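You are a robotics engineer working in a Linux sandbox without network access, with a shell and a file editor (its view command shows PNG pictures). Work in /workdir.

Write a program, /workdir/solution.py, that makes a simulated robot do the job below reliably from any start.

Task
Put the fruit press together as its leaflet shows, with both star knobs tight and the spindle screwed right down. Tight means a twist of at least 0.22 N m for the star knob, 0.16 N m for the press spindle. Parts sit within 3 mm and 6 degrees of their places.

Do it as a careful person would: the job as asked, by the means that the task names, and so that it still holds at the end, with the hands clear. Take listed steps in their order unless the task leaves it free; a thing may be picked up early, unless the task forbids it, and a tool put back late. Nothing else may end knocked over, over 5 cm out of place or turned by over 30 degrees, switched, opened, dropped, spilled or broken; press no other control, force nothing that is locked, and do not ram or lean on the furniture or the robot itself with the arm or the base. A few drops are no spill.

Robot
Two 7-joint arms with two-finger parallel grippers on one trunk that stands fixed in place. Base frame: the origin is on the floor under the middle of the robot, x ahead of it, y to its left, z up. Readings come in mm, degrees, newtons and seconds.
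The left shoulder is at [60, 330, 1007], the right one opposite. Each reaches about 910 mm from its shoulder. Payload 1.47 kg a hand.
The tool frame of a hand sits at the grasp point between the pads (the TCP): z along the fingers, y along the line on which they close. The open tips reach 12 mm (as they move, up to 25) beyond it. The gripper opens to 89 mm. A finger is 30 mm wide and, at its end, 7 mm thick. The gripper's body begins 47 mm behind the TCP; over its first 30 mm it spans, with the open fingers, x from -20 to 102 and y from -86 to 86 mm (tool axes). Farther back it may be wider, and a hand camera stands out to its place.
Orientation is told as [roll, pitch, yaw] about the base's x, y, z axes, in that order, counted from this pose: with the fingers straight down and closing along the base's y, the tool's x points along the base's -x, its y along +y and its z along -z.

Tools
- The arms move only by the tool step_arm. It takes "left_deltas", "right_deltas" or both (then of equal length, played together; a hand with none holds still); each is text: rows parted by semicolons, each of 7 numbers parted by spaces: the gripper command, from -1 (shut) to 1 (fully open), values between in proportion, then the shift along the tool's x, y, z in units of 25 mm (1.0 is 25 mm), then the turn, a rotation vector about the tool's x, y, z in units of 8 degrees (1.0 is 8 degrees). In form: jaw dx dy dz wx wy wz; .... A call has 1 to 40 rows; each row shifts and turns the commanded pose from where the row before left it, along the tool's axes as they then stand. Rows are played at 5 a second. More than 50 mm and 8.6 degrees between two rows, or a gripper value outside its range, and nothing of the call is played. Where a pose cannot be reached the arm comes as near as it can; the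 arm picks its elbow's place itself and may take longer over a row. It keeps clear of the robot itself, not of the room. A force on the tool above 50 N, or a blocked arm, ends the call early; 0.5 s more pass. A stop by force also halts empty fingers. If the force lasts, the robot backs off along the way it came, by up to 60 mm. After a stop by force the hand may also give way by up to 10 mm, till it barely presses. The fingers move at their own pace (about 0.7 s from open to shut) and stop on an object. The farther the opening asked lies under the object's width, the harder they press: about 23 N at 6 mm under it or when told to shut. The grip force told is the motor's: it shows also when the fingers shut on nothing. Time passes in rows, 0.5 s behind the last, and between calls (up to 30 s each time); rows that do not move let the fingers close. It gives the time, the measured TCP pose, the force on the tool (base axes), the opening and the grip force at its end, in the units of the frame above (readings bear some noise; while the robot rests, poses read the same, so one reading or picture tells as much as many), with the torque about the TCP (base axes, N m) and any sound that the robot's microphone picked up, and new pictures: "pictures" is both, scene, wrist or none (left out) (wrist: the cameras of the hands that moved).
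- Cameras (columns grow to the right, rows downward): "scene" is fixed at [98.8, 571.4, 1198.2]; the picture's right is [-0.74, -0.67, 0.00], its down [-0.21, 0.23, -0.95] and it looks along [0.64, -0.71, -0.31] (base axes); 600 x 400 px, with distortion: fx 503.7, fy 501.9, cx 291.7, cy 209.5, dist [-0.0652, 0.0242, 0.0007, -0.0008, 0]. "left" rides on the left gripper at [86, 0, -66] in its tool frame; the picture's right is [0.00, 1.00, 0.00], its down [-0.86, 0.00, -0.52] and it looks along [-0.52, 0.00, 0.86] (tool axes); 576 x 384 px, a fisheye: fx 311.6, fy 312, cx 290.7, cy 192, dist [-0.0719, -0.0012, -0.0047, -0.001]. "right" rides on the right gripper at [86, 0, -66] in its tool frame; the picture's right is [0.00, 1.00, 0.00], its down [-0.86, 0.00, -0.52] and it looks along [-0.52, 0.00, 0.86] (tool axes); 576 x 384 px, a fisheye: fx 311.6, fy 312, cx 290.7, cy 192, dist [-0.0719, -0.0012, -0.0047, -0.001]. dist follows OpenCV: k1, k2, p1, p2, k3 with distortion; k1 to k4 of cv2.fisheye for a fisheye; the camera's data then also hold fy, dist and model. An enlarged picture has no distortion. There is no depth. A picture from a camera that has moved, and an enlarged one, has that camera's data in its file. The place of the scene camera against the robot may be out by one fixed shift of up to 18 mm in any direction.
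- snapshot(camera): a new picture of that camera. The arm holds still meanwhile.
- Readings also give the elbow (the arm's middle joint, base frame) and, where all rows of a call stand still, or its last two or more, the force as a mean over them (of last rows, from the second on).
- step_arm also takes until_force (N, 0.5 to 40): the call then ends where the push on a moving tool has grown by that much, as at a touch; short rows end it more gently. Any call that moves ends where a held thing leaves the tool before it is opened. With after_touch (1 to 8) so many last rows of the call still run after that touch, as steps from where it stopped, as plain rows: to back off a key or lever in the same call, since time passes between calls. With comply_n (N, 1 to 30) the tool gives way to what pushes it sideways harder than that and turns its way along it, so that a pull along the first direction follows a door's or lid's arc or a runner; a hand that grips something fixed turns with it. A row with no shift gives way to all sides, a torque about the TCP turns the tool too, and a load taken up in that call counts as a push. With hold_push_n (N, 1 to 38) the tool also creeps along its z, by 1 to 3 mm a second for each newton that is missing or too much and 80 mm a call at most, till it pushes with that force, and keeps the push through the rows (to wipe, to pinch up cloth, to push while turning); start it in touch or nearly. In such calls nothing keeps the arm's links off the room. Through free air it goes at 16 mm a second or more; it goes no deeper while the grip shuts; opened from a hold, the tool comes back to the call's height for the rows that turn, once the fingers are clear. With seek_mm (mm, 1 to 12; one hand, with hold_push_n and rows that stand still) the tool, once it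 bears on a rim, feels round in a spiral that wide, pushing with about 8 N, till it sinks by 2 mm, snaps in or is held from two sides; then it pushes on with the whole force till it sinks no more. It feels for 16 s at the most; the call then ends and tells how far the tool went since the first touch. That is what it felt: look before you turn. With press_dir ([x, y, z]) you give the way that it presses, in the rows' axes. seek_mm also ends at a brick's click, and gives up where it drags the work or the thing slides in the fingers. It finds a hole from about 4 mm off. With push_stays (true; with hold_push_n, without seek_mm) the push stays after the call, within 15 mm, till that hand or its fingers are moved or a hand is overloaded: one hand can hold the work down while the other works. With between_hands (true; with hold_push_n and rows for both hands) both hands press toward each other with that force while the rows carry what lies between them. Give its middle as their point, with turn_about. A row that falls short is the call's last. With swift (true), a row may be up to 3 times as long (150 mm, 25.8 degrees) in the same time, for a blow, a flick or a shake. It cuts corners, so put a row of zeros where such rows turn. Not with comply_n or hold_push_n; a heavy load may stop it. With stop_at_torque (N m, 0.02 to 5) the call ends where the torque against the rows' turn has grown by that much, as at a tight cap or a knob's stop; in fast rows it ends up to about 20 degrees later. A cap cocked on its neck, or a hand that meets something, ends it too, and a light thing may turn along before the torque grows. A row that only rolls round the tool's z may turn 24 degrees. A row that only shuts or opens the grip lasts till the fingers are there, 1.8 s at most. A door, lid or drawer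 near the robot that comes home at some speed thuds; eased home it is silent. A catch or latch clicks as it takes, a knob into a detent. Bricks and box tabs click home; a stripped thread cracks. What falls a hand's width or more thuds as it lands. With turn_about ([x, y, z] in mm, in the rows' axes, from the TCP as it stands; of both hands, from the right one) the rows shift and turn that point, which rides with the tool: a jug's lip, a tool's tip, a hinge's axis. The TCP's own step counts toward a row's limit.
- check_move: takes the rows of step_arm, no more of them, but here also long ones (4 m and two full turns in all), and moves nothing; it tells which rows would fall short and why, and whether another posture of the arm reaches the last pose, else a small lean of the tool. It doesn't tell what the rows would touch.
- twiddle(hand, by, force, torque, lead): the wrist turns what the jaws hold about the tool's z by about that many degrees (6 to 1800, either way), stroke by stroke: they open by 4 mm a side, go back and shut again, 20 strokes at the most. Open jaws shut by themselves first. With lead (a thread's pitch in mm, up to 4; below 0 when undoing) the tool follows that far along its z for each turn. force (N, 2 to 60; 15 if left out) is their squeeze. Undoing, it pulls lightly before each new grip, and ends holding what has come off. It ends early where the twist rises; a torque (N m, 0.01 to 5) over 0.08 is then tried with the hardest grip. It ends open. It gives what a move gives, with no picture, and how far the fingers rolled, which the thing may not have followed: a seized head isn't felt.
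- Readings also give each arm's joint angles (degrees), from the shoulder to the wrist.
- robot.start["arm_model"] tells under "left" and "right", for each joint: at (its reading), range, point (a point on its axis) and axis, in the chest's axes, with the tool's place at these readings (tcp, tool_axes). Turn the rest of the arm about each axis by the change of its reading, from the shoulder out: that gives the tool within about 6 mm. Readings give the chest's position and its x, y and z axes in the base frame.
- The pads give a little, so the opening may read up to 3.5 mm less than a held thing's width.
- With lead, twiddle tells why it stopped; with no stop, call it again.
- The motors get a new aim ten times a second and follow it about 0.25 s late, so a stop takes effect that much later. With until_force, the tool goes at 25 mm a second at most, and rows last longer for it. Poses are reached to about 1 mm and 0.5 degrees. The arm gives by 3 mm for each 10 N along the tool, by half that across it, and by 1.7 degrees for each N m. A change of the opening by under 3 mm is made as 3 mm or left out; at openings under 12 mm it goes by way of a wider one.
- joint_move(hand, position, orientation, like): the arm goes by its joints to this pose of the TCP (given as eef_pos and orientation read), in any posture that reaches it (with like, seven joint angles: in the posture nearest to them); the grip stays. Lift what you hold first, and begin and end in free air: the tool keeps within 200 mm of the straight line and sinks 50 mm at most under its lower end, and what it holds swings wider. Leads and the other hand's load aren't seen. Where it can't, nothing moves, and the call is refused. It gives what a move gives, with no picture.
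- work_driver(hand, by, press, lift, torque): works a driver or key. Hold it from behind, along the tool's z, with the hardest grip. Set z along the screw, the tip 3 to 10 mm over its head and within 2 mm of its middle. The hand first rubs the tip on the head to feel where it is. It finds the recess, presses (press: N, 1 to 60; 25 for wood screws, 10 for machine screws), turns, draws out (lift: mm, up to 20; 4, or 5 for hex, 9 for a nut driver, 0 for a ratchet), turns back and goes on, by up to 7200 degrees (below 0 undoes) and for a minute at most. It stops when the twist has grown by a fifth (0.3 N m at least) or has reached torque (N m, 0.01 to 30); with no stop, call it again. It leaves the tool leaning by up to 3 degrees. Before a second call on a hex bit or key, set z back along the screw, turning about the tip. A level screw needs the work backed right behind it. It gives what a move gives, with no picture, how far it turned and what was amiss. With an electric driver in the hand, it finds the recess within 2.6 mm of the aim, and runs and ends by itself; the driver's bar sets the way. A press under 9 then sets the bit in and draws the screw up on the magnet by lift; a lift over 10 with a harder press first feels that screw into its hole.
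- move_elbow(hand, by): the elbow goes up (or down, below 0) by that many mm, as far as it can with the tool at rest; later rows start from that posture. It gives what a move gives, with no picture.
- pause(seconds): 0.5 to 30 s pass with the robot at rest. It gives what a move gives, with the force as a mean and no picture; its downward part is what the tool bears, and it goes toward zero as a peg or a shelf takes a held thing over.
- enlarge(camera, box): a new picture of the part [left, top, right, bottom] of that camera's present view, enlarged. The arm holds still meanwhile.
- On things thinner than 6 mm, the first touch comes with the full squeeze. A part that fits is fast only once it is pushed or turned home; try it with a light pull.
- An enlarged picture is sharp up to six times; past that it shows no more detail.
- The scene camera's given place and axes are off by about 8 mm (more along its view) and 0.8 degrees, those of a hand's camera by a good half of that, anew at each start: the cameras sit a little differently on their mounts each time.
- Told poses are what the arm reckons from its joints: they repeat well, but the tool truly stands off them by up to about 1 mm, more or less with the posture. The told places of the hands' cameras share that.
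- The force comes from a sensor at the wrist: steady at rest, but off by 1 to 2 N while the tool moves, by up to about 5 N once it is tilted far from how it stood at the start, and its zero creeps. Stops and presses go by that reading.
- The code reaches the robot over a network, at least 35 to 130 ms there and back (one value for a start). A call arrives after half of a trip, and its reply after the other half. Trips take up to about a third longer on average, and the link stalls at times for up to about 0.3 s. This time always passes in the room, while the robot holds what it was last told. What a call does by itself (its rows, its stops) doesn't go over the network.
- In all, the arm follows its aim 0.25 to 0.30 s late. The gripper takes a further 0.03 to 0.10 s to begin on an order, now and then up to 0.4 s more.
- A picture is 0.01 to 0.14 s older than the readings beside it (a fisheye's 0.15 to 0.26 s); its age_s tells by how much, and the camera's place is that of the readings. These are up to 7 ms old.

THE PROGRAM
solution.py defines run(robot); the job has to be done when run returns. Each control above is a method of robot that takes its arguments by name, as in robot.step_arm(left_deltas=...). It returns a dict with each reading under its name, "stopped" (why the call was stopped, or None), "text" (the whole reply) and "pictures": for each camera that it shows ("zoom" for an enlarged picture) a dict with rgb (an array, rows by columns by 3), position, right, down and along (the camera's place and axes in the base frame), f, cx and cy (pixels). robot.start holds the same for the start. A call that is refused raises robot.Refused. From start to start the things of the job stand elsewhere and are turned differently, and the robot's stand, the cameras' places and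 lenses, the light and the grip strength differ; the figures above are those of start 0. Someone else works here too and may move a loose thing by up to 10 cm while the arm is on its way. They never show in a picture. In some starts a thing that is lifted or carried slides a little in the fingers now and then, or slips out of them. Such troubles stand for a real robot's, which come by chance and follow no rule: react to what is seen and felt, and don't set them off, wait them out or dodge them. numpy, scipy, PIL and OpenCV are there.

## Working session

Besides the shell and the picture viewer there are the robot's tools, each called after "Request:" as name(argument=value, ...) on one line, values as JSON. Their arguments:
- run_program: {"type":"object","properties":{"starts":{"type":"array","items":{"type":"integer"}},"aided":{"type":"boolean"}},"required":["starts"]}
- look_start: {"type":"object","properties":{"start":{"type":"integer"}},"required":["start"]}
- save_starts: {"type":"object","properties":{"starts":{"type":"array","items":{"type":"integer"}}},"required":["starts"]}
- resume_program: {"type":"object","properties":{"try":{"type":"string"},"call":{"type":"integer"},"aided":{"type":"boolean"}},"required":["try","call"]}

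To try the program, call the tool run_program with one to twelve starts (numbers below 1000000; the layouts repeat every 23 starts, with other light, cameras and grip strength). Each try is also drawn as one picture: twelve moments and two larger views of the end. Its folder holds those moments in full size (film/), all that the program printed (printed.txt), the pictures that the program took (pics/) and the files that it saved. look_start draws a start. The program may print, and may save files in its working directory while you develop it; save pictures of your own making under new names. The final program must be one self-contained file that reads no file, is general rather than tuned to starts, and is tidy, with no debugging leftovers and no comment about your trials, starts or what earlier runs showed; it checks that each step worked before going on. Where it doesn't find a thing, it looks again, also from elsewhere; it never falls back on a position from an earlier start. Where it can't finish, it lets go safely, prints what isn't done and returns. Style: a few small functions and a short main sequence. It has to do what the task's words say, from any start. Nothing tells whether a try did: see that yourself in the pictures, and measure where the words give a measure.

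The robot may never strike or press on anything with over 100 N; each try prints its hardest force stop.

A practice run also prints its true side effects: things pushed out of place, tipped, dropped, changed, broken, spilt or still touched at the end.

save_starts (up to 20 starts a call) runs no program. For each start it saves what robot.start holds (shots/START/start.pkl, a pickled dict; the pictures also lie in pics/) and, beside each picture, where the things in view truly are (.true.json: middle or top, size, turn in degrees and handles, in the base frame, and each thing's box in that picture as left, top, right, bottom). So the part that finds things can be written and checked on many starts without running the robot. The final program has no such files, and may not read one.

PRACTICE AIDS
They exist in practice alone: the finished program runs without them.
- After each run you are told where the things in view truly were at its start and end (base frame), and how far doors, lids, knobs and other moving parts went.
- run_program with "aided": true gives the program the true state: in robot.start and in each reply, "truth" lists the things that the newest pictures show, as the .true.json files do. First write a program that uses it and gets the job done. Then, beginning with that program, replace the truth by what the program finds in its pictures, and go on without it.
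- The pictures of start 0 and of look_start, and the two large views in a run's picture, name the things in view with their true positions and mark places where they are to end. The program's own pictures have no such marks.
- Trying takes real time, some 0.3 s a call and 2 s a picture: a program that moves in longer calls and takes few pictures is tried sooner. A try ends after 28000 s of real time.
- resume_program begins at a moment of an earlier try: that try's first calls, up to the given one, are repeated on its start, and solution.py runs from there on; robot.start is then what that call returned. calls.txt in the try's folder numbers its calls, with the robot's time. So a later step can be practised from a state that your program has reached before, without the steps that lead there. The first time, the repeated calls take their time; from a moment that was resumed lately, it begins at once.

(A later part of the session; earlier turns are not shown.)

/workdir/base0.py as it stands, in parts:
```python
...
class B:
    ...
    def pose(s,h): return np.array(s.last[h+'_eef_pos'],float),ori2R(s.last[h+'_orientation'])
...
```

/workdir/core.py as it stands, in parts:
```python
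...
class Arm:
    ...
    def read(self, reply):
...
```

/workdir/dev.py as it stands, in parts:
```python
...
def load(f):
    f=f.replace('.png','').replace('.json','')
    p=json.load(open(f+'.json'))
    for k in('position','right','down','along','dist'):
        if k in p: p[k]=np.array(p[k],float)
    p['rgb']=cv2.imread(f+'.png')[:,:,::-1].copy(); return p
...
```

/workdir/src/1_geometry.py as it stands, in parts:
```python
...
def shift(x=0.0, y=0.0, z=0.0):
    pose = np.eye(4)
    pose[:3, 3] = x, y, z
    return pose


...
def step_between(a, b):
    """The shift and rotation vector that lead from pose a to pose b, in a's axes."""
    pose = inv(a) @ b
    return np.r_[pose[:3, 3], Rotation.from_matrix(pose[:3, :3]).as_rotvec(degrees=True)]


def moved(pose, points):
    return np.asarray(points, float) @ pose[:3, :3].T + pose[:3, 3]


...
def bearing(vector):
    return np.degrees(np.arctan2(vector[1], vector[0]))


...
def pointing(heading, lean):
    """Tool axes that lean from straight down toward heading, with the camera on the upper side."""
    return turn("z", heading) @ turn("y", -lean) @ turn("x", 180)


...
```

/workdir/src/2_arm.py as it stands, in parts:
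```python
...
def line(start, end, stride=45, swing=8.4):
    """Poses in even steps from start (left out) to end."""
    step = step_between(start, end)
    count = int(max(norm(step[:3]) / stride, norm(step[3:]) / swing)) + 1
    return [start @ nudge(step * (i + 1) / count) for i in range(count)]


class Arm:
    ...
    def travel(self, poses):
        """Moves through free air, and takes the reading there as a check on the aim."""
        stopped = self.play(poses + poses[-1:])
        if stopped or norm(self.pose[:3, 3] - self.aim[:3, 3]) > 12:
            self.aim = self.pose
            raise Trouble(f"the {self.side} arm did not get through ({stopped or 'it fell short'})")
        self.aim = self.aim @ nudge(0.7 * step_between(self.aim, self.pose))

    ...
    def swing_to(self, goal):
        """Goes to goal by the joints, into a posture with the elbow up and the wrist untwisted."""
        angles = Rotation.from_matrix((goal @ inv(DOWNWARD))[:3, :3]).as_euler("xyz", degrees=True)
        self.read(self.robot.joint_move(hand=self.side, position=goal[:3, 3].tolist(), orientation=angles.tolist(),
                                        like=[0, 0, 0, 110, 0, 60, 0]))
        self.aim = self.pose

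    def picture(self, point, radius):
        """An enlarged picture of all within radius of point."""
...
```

```bash
cd /workdir; cat src/2_arm.py src/3_vision.py; cat t_fit.py; cat dev.py; cat cal2.py
```

```text
# ---------------------------------------------------------------- driving an arm

CAMERA = shift(86, 0, -66) @ turn("y", -31.2) @ turn("z", 90)
DOWNWARD = turn("y", 180)


def line(start, end, stride=45, swing=8.4):
    """Poses in even steps from start (left out) to end."""
    step = step_between(start, end)
    count = int(max(norm(step[:3]) / stride, norm(step[3:]) / swing)) + 1
    return [start @ nudge(step * (i + 1) / count) for i in range(count)]


class Arm:
    """One arm: its readings, the pose last asked of it (aim), its camera and what it holds."""

    def __init__(self, robot, side):
        self.robot, self.side = robot, side
        self.shoulder = np.add(robot.start["chest position"], robot.start["arm_model"][side]["point"][0])
        self.lens = robot.start["pictures"][side]
        self.mount = np.eye(4)
        self.load = self.grip = None
        self.read(robot.start)
        self.aim, self.opening = self.pose, self.width

    def read(self, reply):
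        self.pose = shift(*reply[self.side + "_eef_pos"])
        self.pose[:3, :3] = Rotation.from_euler("xyz", reply[self.side + "_orientation"], degrees=True).as_matrix()
        self.pose = self.pose @ DOWNWARD
        self.width = reply[self.side + "_width"]
        self.force = np.array(reply[self.side + "_wrist_force"])
        self.torque = np.array(reply[self.side + "_wrist_torque"])
        if self.load:
            self.load.pose = self.pose @ inv(self.grip)

    def play(self, poses, **options):
        """Passes through the poses; returns why the arm stopped, or None."""
        jaw = np.clip(self.opening / 44.45 - 1, -1, 1)
        for first in range(0, len(poses), 40):
            batch = [self.aim] + poses[first:first + 40]
            rows = [np.r_[jaw, step_between(a, b) / (25, 25, 25, 8, 8, 8)] for a, b in zip(batch, batch[1:])]
            text = ";".join(" ".join(f"{value:.5f}" for value in row) for row in rows)
            reply = self.robot.step_arm(**{self.side + "_deltas": text}, **options)
            self.read(reply)
            self.aim = self.pose if reply["stopped"] or "hold_push_n" in options else batch[-1]
            if reply["stopped"]:
                return reply["stopped"]
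        return None

    def travel(self, poses):
        """Moves through free air, and takes the reading there as a check on the aim."""
        stopped = self.play(poses + poses[-1:])
        if stopped or norm(self.pose[:3, 3] - self.aim[:3, 3]) > 12:
            self.aim = self.pose
            raise Trouble(f"the {self.side} arm did not get through ({stopped or 'it fell short'})")
        self.aim = self.aim @ nudge(0.7 * step_between(self.aim, self.pose))

    def settle(self, goal, within=0.6):
        """Goes straight to goal and corrects until the reading agrees."""
        for _ in range(3):
            self.travel(line(self.aim, goal))
            error = step_between(self.pose, goal)
            if norm(error[:3]) < within and norm(error[3:]) < 0.6 * within:
                break

    def feel(self, goal, force, stride=8):
        """Goes straight toward goal until the push has grown by force; true if it touched."""
        return self.play(line(self.aim, goal, stride), until_force=force) is not None

    def set_opening(self, opening):
        self.opening = opening
        self.play([self.aim])

    def swing_to(self, goal):
        """Goes to goal by the joints, into a posture with the elbow up and the wrist untwisted."""
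        angles = Rotation.from_matrix((goal @ inv(DOWNWARD))[:3, :3]).as_euler("xyz", degrees=True)
        self.read(self.robot.joint_move(hand=self.side, position=goal[:3, 3].tolist(), orientation=angles.tolist(),
                                        like=[0, 0, 0, 110, 0, 60, 0]))
        self.aim = self.pose

    def picture(self, point, radius):
        """An enlarged picture of all within radius of point."""
        x, y, z = moved(inv(self.pose @ CAMERA @ self.mount), point)
        angle = np.arctan2(np.hypot(x, y), z)
        scale = self.lens["f"] * angle * (1 + self.lens["dist"][0] * angle ** 2) / max(np.hypot(x, y), 1e-6)
        size = np.array(self.lens["rgb"].shape[1::-1])
        half = np.clip(self.lens["f"] * np.arctan(radius / norm((x, y, z))), 48, size[1] / 2)
        centre = np.clip((self.lens["cx"] + scale * x, self.lens["cy"] + scale * y), half, size - half)
        reply = self.robot.enlarge(camera=self.side, box=[int(v) for v in (*centre - half, *centre + half)])
        return View(reply["pictures"]["zoom"], self)


# ---------------------------------------------------------------- measuring in pictures

class View:
    """An enlarged picture from a hand's camera."""

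    def __init__(self, picture, arm):
        self.arm, self.rgb = arm, picture["rgb"]
        self.f, self.centre = picture["f"], np.array([picture["cx"], picture["cy"]])
        self.told = shift(*picture["position"])
        self.told[:3, :3] = np.column_stack([picture["right"], picture["down"], picture["along"]])
        self.hand = Thing(hand_shape(round(arm.width)), arm.pose)
        lab = cv2.cvtColor(cv2.GaussianBlur(self.rgb.astype(np.float32) / 255, (0, 0), 0.9), cv2.COLOR_RGB2Lab)
        self.slopes = [cv2.Sobel(lab, -1, *axis, scale=1 / 8) for axis in ((1, 0), (0, 1))]

    @property
    def camera(self):
        return self.told @ self.arm.mount

    def project(self, points, camera=None):
        local = moved(inv(self.camera if camera is None else camera), points)
        return self.centre + self.f * local[..., :2] / np.maximum(local[..., 2:], 5)

    def on_level(self, pixels, z):
        """Where the rays through these pixels meet the level z."""
        flat = (np.asarray(pixels, float) - self.centre) / self.f
        rays = np.concatenate([flat, np.ones_like(flat[..., :1])], axis=-1) @ self.camera[:3, :3].T
        return self.camera[:3, 3] + rays * (z - self.camera[2, 3]) / np.minimum(rays[..., 2:], -0.05)

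    def hidden(self, points, things):
        """Which points are out of the picture, or behind the hand or one of the things."""
        pixels, eye = self.project(points), self.camera[:3, 3]
        hidden = (pixels.min(axis=1) < 4) | (pixels.max(axis=1) > len(self.rgb) - 5)
        rays = (points - eye) / norm(points - eye, axis=1, keepdims=True)
        for thing in [self.hand, *things]:
            near = ~hidden & (norm(np.cross(rays, thing.middle - eye), axis=1) < thing.shape.radius)
            if near.any():
                local, local_eye = moved(inv(thing.pose), points[near]), moved(inv(thing.pose), eye)
                hidden[near] = np.any([s.hides(local, local_eye) for s in thing.shape.solids if s.hard], axis=0)
        return hidden

    def outline(self, thing, others, count=260):
        """Points on the thing's visible outline, their outward normals in the picture, and the visible share."""
        edges = []
        for solid in thing.shape.solids:
            if solid.seen:
                corners = moved(thing.pose, solid.corners)
                loop = corners[cv2.convexHull(self.project(corners).astype(np.float32), returnPoints=False)[:, 0]]
                edges.append(np.stack([loop, np.roll(loop, -1, axis=0)], axis=1))
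        edges = np.vstack(edges)
        along = np.diff(self.project(edges), axis=1)[:, 0]
        length = np.minimum(norm(along, axis=1), 2 * len(self.rgb))
        ends = np.cumsum(length)
        marks = np.arange(1, ends[-1], 2.5)
        which = np.searchsorted(ends, marks)
        points = edges[which, 1] + ((ends[which] - marks) / length[which])[:, None] * (edges[which, 0] - edges[which, 1])
        normals = along[which, ::-1] * (1, -1) / norm(along[which], axis=1, keepdims=True)
        own = np.flatnonzero(~np.any([s.hides(moved(inv(thing.pose), points), moved(inv(thing.pose), self.camera[:3, 3]))
                                      for s in thing.shape.solids if s.hard], axis=0))
        own = own[::len(own) // (4 * count) + 1]
        keep = own[~self.hidden(points[own], others)]
        share = len(keep) / max(len(own), 1)
        keep = keep[::len(keep) // count + 1]
        return points[keep], normals[keep], share

    def edge_strength(self, points, normals, offsets):
        """How sharply the colour changes across the outline (0 to 1), at these offsets along its normals."""
        at = (self.project(points)[:, None] + offsets[:, None] * normals[:, None]).astype(np.float32)
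        dx, dy = (cv2.remap(slope, at[..., 0], at[..., 1], cv2.INTER_CUBIC) for slope in self.slopes)
        nx, ny = normals[:, 0, None, None], normals[:, 1, None, None]
        change = np.maximum(norm(dx * nx + dy * ny, axis=2) - norm(dx * ny - dy * nx, axis=2), 0)
        return change / (change + 1.5)


def pixel_rates(view, points, normals, frame):
    """How far each outline point moves along its normal for a unit step along and about the frame's axes."""
    pixels = view.project(points)
    steps = (frame @ nudge(step) @ inv(frame) for step in 0.1 * np.eye(6))
    return np.column_stack([10 * ((view.project(moved(step, points)) - pixels) * normals).sum(axis=1) for step in steps])


def best_grid_step(view, points, normals, rates, spans):
    """The step within the spans that lays the outline on the most edges, and the grid's spacing."""
    pixels = spans * np.sqrt((rates ** 2).mean(axis=0))
    blur = 1.0
    while np.prod(2 * (pixels / blur).round() + 1) > 7000:
        blur *= 1.15
    counts = (pixels / blur).round().astype(int)
    grid = np.array(list(itertools.product(*(np.linspace(-s, s, 2 * n + 1) if n else [0] for s, n in zip(spans, counts)))))
    offsets = (grid @ rates.T).round().astype(int)
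    reach = np.abs(offsets).max() + 1
    strength = view.edge_strength(points, normals, np.arange(-reach, reach + 1.0)).astype(np.float32)
    strength = cv2.dilate(strength, np.ones((1, 2 * int(blur / 1.6) + 1)))
    strength = cv2.GaussianBlur(strength, (0, 1), 0.5 * blur, sigmaY=0.1)
    score = strength[np.arange(len(points)), offsets + reach].mean(axis=1)
    score -= 0.01 * ((grid / np.maximum(spans, 1e-9)) ** 2).sum(axis=1)
    return grid[score.argmax()], spans / np.maximum(counts, 1), blur


def nearest_edges(view, points, normals, reach):
    """For each outline point the offset of the likeliest edge within reach, and that edge's strength."""
    offsets = np.arange(-reach - 0.25, reach + 0.5, 0.25)
    strength = view.edge_strength(points, normals, offsets)
    inner = strength[:, 1:-1]
    peaks = inner * (inner >= strength[:, :-2]) * (inner > strength[:, 2:])
    best = (peaks * np.exp(-0.7 * (offsets[1:-1] / reach) ** 2)).argmax(axis=1)
    return offsets[1:-1][best], peaks[np.arange(len(points)), best]


Match = namedtuple("Match", "pose score share")


def fit(view, thing, spans, others=(), frame=None):
    """Lays the thing's outline on the picture's edges, by steps within spans along and about the frame's axes.

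    The score tells how much of the visible outline lies on edges, the share how much of it is visible.
    """
    frame = shift(*thing.middle) if frame is None else frame
    others = [other for other in others if other is not thing]
    spans, total, trial = np.array(spans, float), np.zeros(6), Thing(thing.shape, thing.pose)
    free, search, blur = spans > 0, spans, np.inf
    for reach in (None, None, None, 3.0, 2.0, 2.0):
        if reach is None and blur < 1.6:
            continue
        points, normals, share = view.outline(trial, others)
        if len(points) < 12:
            return Match(thing.pose, 0.0, 0.0)
        rates = pixel_rates(view, points, normals, frame @ nudge(total))
        if reach is None:
            step, spacing, blur = best_grid_step(view, points, normals, rates, search)
            total, search = total + step, np.minimum(1.5 * spacing, spans)
        else:
            offsets, strength = nearest_edges(view, points, normals, reach)
            step, prior = np.zeros(free.sum()), 2 / spans[free] ** 2
            for _ in range(5):
                misses = offsets - rates[:, free] @ step
                weighted = rates[:, free].T * strength ** 2 / (1 + (misses / 0.9) ** 2)
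                step = np.linalg.solve(weighted @ rates[:, free] + np.diag(prior), weighted @ offsets - prior * total[free])
            total[free] += step
        trial.pose = frame @ nudge(total) @ inv(frame) @ thing.pose
    return Match(trial.pose, float(np.mean(np.minimum(strength / 0.55, 1) * (np.abs(misses) < 1.4))), share)
from core import *
import pickle, dev, time
from cal2 import tile
class FA: pass
def mkview(l,c):
    a=FA(); h=l['hand']; a.side=h; a.load=None; Arm.read(a,l['read']); a.mount=nudge(c); return View(l['pic'],a)
def draw(v,things,others=()):
    im=np.ascontiguousarray(v.rgb.copy())
    for t in things:
        P,N,s=v.outline(t,[o for o in others if o is not t])
        for u in v.project(P): cv2.circle(im,(int(u[0]*16),int(u[1]*16)),14,(0,255,0),-1,cv2.LINE_AA,4)
    return im
if __name__=='__main__':
    L=pickle.load(open('runs/004_start2/log.pkl','rb')); c=np.load('tmp/cal.npy')[:6]
    ims=[]
    for i in range(7):
        v=mkview(L[i],c); t=Thing(BASE,shift(729,-103,740)); t0=time.time()
        m=fit(v,t,[10,10,0,0,0,3]); t.pose=m.pose; m2=fit(v,t,[1,1,3,.5,.5,.5])
        print(i,m.pose[:3,3],bearing(m.pose[:,0]).round(2),round(m.score,2),round(m.share,2),step_between(m.pose,m2.pose),round(m2.score,2),round(time.time()-t0,2))
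        if i in(1,2): ims.append(draw(v,[t]))
    for i,sh,T,sp in((7,KNOB,shift(545,-408,740),[6,6,0,0,0,36]),(8,SPINDLE,shift(733,-505,754)@turn('z',78)@turn('y',90)@turn('z',90)@shift(z=-71),[8,8,0,0,10,10]),(10,STAND,shift(650,-372,740),[6,6,0,0,0,5]),(13,PLATE,shift(884,251,740),[12,12,0,0,0,0])):
        v=mkview(L[i],c if i<12 else np.zeros(6)); t=Thing(sh,T); m=fit(v,t,sp); t.pose=m.pose; print(sh.name,t.middle,m.score,m.share); ims.append(draw(v,[t]))
    dev.show('m',tile(ims,3))
import json,cv2,numpy as np
np.set_printoptions(precision=2,suppress=True,linewidth=200)
def load(f):
    f=f.replace('.png','').replace('.json','')
    p=json.load(open(f+'.json'))
    for k in('position','right','down','along','dist'):
        if k in p: p[k]=np.array(p[k],float)
    p['rgb']=cv2.imread(f+'.png')[:,:,::-1].copy(); return p
def ray(p,u):
    x=(u[0]-p['cx'])/p['f']; y=(u[1]-p['cy'])/p.get('fy',p['f'])
    if p.get('model')=='fisheye':
        x,y=cv2.fisheye.undistortPoints(np.array([[[x,y]]]),np.eye(3),p['dist'])[0,0]
    d=p['right']*x+p['down']*y+p['along']; return d/np.linalg.norm(d)
def onz(p,u,z):
    d=ray(p,u); return p['position']+d*(z-p['position'][2])/d[2]
def tri(obs):
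    A=np.zeros((3,3));b=np.zeros(3)
    for p,u in obs:
        d=ray(p,u);M=np.eye(3)-np.outer(d,d);A+=M;b+=M@p['position']
    return np.linalg.solve(A,b)
import pickle
from scipy.spatial.transform import Rotation as Rot
from scipy.optimize import least_squares
from base0 import project, ori2R, lean
def corrected(p,c):
    q=dict(p); A=np.stack([p['right'],p['down'],p['along']],1)
    q['position']=p['position']+A@c[:3]; A=A@Rot.from_rotvec(np.radians(c[3:6])).as_matrix()
    q['right'],q['down'],q['along']=A.T; return q
def ortho(p,x0,x1,y0,y1,z,s):
    X,Y=np.meshgrid(np.arange(x1,x0,-1/s),np.arange(y1,y0,-1/s),indexing='ij')
    u=project(p,np.stack([X.ravel(),Y.ravel(),np.full(X.size,z)],1)).reshape(*X.shape,2).astype(np.float32)
    return cv2.remap(p['rgb'],u[...,0],u[...,1],cv2.INTER_CUBIC)
def show(name,img): cv2.imwrite('/workdir/tmp/'+name+'.png',np.ascontiguousarray(img[:,:,::-1]))
from dev import *
L=pickle.load(open('runs/004_start2/log.pkl','rb')); c=np.load('tmp/cal.npy')[:6]
def plane(p,o,a,b,na,nb,s):
    A,B=np.meshgrid(np.arange(na[0],na[1],1/s),np.arange(nb[1],nb[0],-1/s))
    P=np.array(o)+A[...,None]*np.array(a)+B[...,None]*np.array(b)
    u=project(p,P.reshape(-1,3)).reshape(*A.shape,2).astype(np.float32)
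    im=cv2.remap(p['rgb'],u[...,0],u[...,1],cv2.INTER_CUBIC)
    im=(255*(im/255.)**.7).astype(np.uint8)
    g=10 if s>=4 else 20
    for v in range(int(np.ceil(na[0]/g))*g,int(na[1]),g):
        x=int(round((v-na[0])*s)); im[::4,x]=(0,255,255); cv2.putText(im,str(v),(x+1,10),0,.33,(255,255,0))
    for v in range(int(np.ceil(nb[0]/g+.01))*g,int(nb[1]),g):
        y=int(round((nb[1]-v)*s)); im[y,::4]=(0,255,255); cv2.putText(im,str(v),(0,y-1),0,.33,(255,255,0))
    return im
def tile(ims,cols):
    h=max(i.shape[0] for i in ims); w=max(i.shape[1] for i in ims); M=np.zeros((h*((len(ims)+cols-1)//cols),w*cols,3),np.uint8)
    for k,i in enumerate(ims): M[k//cols*h:k//cols*h+i.shape[0],k%cols*w:k%cols*w+i.shape[1]]=i
    return M
if __name__=='__main__':
    ld=lambda f:corrected(load('runs/'+f),c)
    a=plane(ld('003_start2/pics/016_zoom'),[724.7,-98.6,0],[0,1,0],[0,0,1],(-135,-60),(745,945),4)
    b=plane(corrected(L[1]['pic'],c),[724.7,-98.6,778],[0,-1,0],[1,0,0],(-50,50),(0,100),8)
    d=plane(ld('003_start2/pics/017_zoom'),[724.7-70,-98.6,0],[0,1,0],[0,0,1],(-40,40),(740,810),6)
    M=np.zeros((800,300+800+480,3),np.uint8); M[:800,:300]=a; M[:,300:1100]=b; M[:420,1100:]=d
    e=plane(ld('002_start2/pics/007_zoom'),[724.7,-98.6,778],[0,-1,0],[1,0,0],(-30,30),(-85,-40),8); M[430:790,1100:]=e
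    show('m',M)
```

```bash
cd /workdir; mkdir -p hooks; cat > build.py <<'E'
import sys,glob
src=''.join(open(f).read() for f in sorted(glob.glob('/workdir/src/*.py')))
open('/workdir/core.py','w').write(src)
for h in sys.argv[1:]:
    src+='\n\n'+open(f'/workdir/hooks/{h}.py').read()
open('/workdir/solution.py','w').write(src)
E
python3 - <<'E'
import pickle
s=pickle.load(open('/workdir/shots/2/start.pkl','rb'))
print(s.keys()); print(s['arm_model']['right']); print({k:v for k,v in s['pictures']['right'].items() if k!='rgb'})
import json
print(json.load(open('/workdir/shots/2/pics/000_scene.true.json')))
E
ls shots/2/pics; cat base1.py | head -80
```

```text
dict_keys(['stopped', 'text', 'time', 'left_eef_pos', 'left_orientation', 'left_wrist_force', 'left_wrist_torque', 'left_width', 'left_grasp_force', 'left_joint angles', 'left_elbow', 'right_eef_pos', 'right_orientation', 'right_wrist_force', 'right_wrist_torque', 'right_width', 'right_grasp_force', 'right_joint angles', 'right_elbow', 'chest position', 'chest axes', 'pictures', 'arm_model'])
{'at': [58.08, -19.31, -19.14, 100.62, -6.23, 97.51, -140.92], 'range': [[-175.0, 175.0], [-116.0, 118.0], [-175.0, 175.0], [-3.0, 181.0], [-175.0, 175.0], [-95.0, 178.0], [-175.0, 175.0]], 'point': [[60.0, -330.0, 0.0], [60.0, -330.0, 0.0], [8.8, -412.2, 276.5], [48.1, -381.6, 292.9], [308.9, -180.5, 414.9], [308.9, -180.5, 414.9], [368.0, -132.4, 318.1]], 'axis': [[0.0, 0.0, 1.0], [-0.8488, 0.5287, 0.0], [-0.1748, -0.2807, 0.9437], [-0.6383, 0.7621, 0.1084], [0.7691, 0.6252, 0.1332], [-0.6309, 0.7759, 0.0009], [0.0013, 0.0023, -1.0]], 'slides': [False, False, False, False, False, False, False], 'tcp': [368.2, -132.0, 168.3], 'tool_axes': [[-1.0, -0.0005, -0.0013], [-0.0005, 1.0, 0.0023], [0.0013, 0.0023, -1.0]]}
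{'position': array([ 281.5, -132.9, 1241.4]), 'right': array([7.0e-04, 1.0e+00, 2.6e-03]), 'down': array([ 0.8552, -0.002 ,  0.5182]), 'along': array([ 0.5182,  0.0018, -0.8552]), 'f': 311.6, 'cx': 290.7, 'cy': 192.0, 'fy': 312.0, 'dist': array([-0.0719, -0.0012, -0.0047, -0.001 ]), 'model': 'fisheye', 'age_s': 0.224}
{'time_s': 0.0, 'things': [{'name': 'basket stave', 'centre': [634.0, 300.0, 796.0], 'size': [24.0, 10.0, 100.0], 'yaw': -90.0, 'tilt': 0, 'foot_top_z': [746.0, 846.0], 'box': [242, 306, 259, 370]}, {'name': 'basket stave', 'centre': [634.0, 262.0, 796.0], 'size': [24.0, 10.0, 100.0], 'yaw': -90.0, 'tilt': 0, 'foot_top_z': [746.0, 846.0], 'box': [259, 295, 275, 357]}, {'name': 'basket stave', 'centre': [634.0, 224.0, 796.0], 'size': [24.0, 10.0, 100.0], 'yaw': -90.0, 'tilt': 0, 'foot_top_z': [746.0, 846.0], 'box': [276, 285, 291, 345]}, {'name': 'basket stave', 'centre': [634.0, 186.0, 796.0], 'size': [24.0, 10.0, 100.0], 'yaw': -90.0, 'tilt': 0, 'foot_top_z': [746.0, 846.0], 'box': [291, 276, 306, 335]}, {'name': 'basket stave', 'centre': [634.0, 148.0, 796.0], 'size': [24.0, 10.0, 100.0], 'yaw': -90.0, 'tilt': 0, 'foot_top_z': [746.0, 846.0], 'box': [305, 267, 319, 324]}, {'name': 'basket stave', 'centre': [634.0, 110.0, 796.0], 'size': [24.0, 10.0, 100.0], 'yaw': -90.0, 'tilt': 0, 'foot_top_z': [746.0, 846.0], 'box': [318, 260, 332, 314]}, {'name': 'basket stave', 'centre': [706.0, 300.0, 796.0], 'size': [24.0, 10.0, 100.0], 'yaw': -90.0, 'tilt': 0, 'foot_top_z': [746.0, 846.0], 'box': [205, 290, 223, 351]}, {'name': 'basket stave', 'centre': [706.0, 262.0, 796.0], 'size': [24.0, 10.0, 100.0], 'yaw': -90.0, 'tilt': 0, 'foot_top_z': [746.0, 846.0], 'box': [223, 281, 241, 339]}, {'name': 'basket stave', 'centre': [706.0, 224.0, 796.0], 'size': [24.0, 10.0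, 100.0], 'yaw': -90.0, 'tilt': 0, 'foot_top_z': [746.0, 846.0], 'box': [241, 272, 256, 312]}, {'name': 'basket stave', 'centre': [706.0, 186.0, 796.0], 'size': [24.0, 10.0, 100.0], 'yaw': -90.0, 'tilt': 0, 'foot_top_z': [746.0, 846.0], 'box': [256, 263, 271, 318]}, {'name': 'basket stave', 'centre': [706.0, 148.0, 796.0], 'size': [24.0, 10.0, 100.0], 'yaw': -90.0, 'tilt': 0, 'foot_top_z': [746.0, 846.0], 'box': [271, 256, 285, 307]}, {'name': 'basket stave', 'centre': [706.0, 110.0, 796.0], 'size': [24.0, 10.0, 100.0], 'yaw': -90.0, 'tilt': 0, 'foot_top_z': [746.0, 846.0], 'box': [285, 249, 298, 287]}, {'name': 'basket hoop', 'centre': [786.0, -358.0, 749.0], 'size': [142.0, 142.0, 18.0], 'yaw': 160.0, 'tilt': 0, 'foot_top_z': [740.0, 758.0], 'box': [346, 206, 402, 231]}, {'name': 'pressing plate', 'centre': [884.0, 251.0, 782.0], 'size': [106.0, 106.0, 85.0], 'yaw': -135.0, 'tilt': 0, 'foot_top_z': [740.0, 825.0], 'handles': [[884.0, 251.0, 808.0]], 'box': [136, 258, 196, 319]}, {'name': 'press crossbeam', 'centre': [545.0, -54.0, 754.0], 'size': [280.0, 36.0, 28.0], 'yaw': -98.0, 'tilt': 0, 'foot_top_z': [740.0, 768.0], 'box': [358, 259, 455, 326]}, {'name': 'spacer sleeve', 'centre': [523.0, 122.0, 770.0], 'size': [22.0, 21.0, 60.0], 'yaw': 20.0, 'tilt': 0, 'foot_top_z': [740.0, 800.0], 'box': [370, 307, 387, 347]}]}
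000_left.json
000_left.png
000_left.true.json
000_right.json
000_right.png
000_right.true.json
000_scene.json
000_scene.png
000_scene.true.json
class A:
    def __init__(s,b,h): s.b=b; s.h=h; s.sync(); s.w=b.last[h+'_width'] if b.last[h+'_grasp_force']<5 else 0
    def sync(s): s.p,s.R=s.b.pose(s.h)
    def play(s,poses,tag=None,**k):
        rows=[];p,R=s.p,s.R
        for q,Q in poses:
            rows.append([max(-1,min(1,J(s.w))),*(R.T@(q-p)/25),*(Rot.from_matrix(R.T@Q).as_rotvec(degrees=True)/8)]); p,R=q,Q
        r=play(s.b,s.h,rows,tag,**k); s.p,s.R=p,R
        if r['stopped']:
            s.sync()
            if tag is None: print('STOP',rd(s.b,s.h))
        if 'hold_push_n' in k: s.sync()
        return r
    def go(s,p,R=None,step=45,settle=1,tag=None,w=None,**k):
        p=np.array(p,float); R=s.R if R is None else R
        if w is not None: s.w=w
        rv=Rot.from_matrix(s.R.T@R).as_rotvec(); n=int(max(1,np.ceil(np.linalg.norm(p-s.p)/step),np.ceil(np.degrees(np.linalg.norm(rv))/8.4)))
        return s.play([(s.p+(p-s.p)*(i+1)/n,s.R@Rot.from_rotvec(rv*(i+1)/n).as_matrix()) for i in range(n)]+[(p,R)]*settle,tag,**k)
    def fine(s,p,R=None,tag='fine',**k):
        R=s.R if R is None else R
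        s.sync(); s.go(p,R,**k)
        for i in range(3):
            q,Q=s.b.pose(s.h)
            if np.linalg.norm(q-p)<.6 and Rot.from_matrix(Q.T@R).magnitude()<.005: break
            s.p=s.p+.7*(q-s.p); s.R=s.R@Rot.from_rotvec(.7*Rot.from_matrix(s.R.T@Q).as_rotvec()).as_matrix(); s.go(p,R)
        print(tag,i,rd(s.b,s.h),np.round(p,1))
    def grip(s,w,tag='grip'): s.w=w; return s.play([(s.p,s.R)],tag)
    def jm(s,p,R,like=[0,0,0,110,0,60,0]): jm(s.b,s.h,p,R,like); s.sync()
    def turn(s,c,deg,dz=0,step=8,tag=None,**k):
        n=int(np.ceil(abs(deg)/step)); c=np.array(c,float); ps=[]
        for i in range(1,n+1):
            Q=Rot.from_euler('z',deg*i/n,degrees=True).as_matrix(); ps.append((c+Q@(s.p-c)+Z*dz*i/n,Q@s.R))
        return s.play(ps,tag,**k)
    def shot(s,P,half): shot(s.b,s.h,P,half,'x')
V=lambda *a:np.array(a,float)
```

```bash
cd /workdir; cat > hooks/collect.py <<'E'
import pickle, time
LOG=[]
class Spy:
    def __init__(s,r): s.r=r; s.start=r.start; s.Refused=r.Refused; s.last=r.start
    def __getattr__(s,n):
        def f(**k):
            r=getattr(s.r,n)(**k)
            if 'left_eef_pos' in r: s.last=r
            if n=='enlarge': LOG.append(dict(hand=k['camera'],pic=r['pictures']['zoom'],read={a:b for a,b in s.last.items() if a not in('pictures','truth')},truth=r.get('truth')))
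            return r
        return f
def spare(arm,tool):
    back=tool[:3,3]-246.8*tool[:3,2]-arm.shoulder
    h=back@tool[:3,2]; rho=np.sqrt(back@back-h*h)
    return 648.8-np.hypot(rho-76,h)
def run(robot):
    t0=time.time()
    truth=robot.start['truth']
    robot=Spy(robot)
    ys=[t['centre'][1] for t in truth if t['name']=='basket stave']
    yc=round((min(ys)-210)/50)*50
    print('yc',yc,len(ys))
    arms={s:Arm(robot,s) for s in('left','right')}
    for s,ys in(('right',(-560,-340,-120)),('left',(540,320,100))):
        a=arms[s]; a.opening=0
        for i,y in enumerate(ys):
            g=shift(660,y,1080)@pointing(0,31.2)
            if i==0:
                a.swing_to(g); a.travel([a.aim])
            else: a.travel(line(a.aim,g))
            a.picture(moved(a.pose@CAMERA,(0,0,440)),1000)
        c=np.array([725.,yc,780]); az=bearing(c-a.shoulder)
        for dh,lean in((0,12),(60,40),(0,62),(-60,40)):
            for off in range(0,200,10):
                R=pointing(az+dh,lean); cam=R@CAMERA
                p=c-330*cam[:3,2]-cam[:3,3]-off*np.array([np.cos(np.radians(az)),np.sin(np.radians(az)),0])
                g=shift(*p)@R
                if spare(a,g)>15: break
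            print(s,dh,lean,off,p.round())
            if dh==60:
                rows=';'.join(' '.join('%.4f'%v for v in np.r_[-1,step_between(x,y)/(25,25,25,8,8,8)]) for x,y in((a.aim,g),(g,shift(x=300)@g)))
                t1=time.time(); r=robot.check_move(**{s+'_deltas':rows}); print(r,time.time()-t1)
            try: a.travel(line(a.aim,g))
            except Trouble as e: print(e)
            a.picture(c+(0,0,20),200)
        a.travel(line(a.aim,shift(400,450*(1 if s=='left' else -1),1080)@pointing(0,31)))
        print(robot.last['text'])
    pickle.dump(dict(log=LOG,yc=yc,truth=truth,start={k:v for k,v in robot.start.items()}),open('log.pkl','wb'))
    print('real',time.time()-t0,t0)
E
python3 build.py collect
```

```text
(no output)
```

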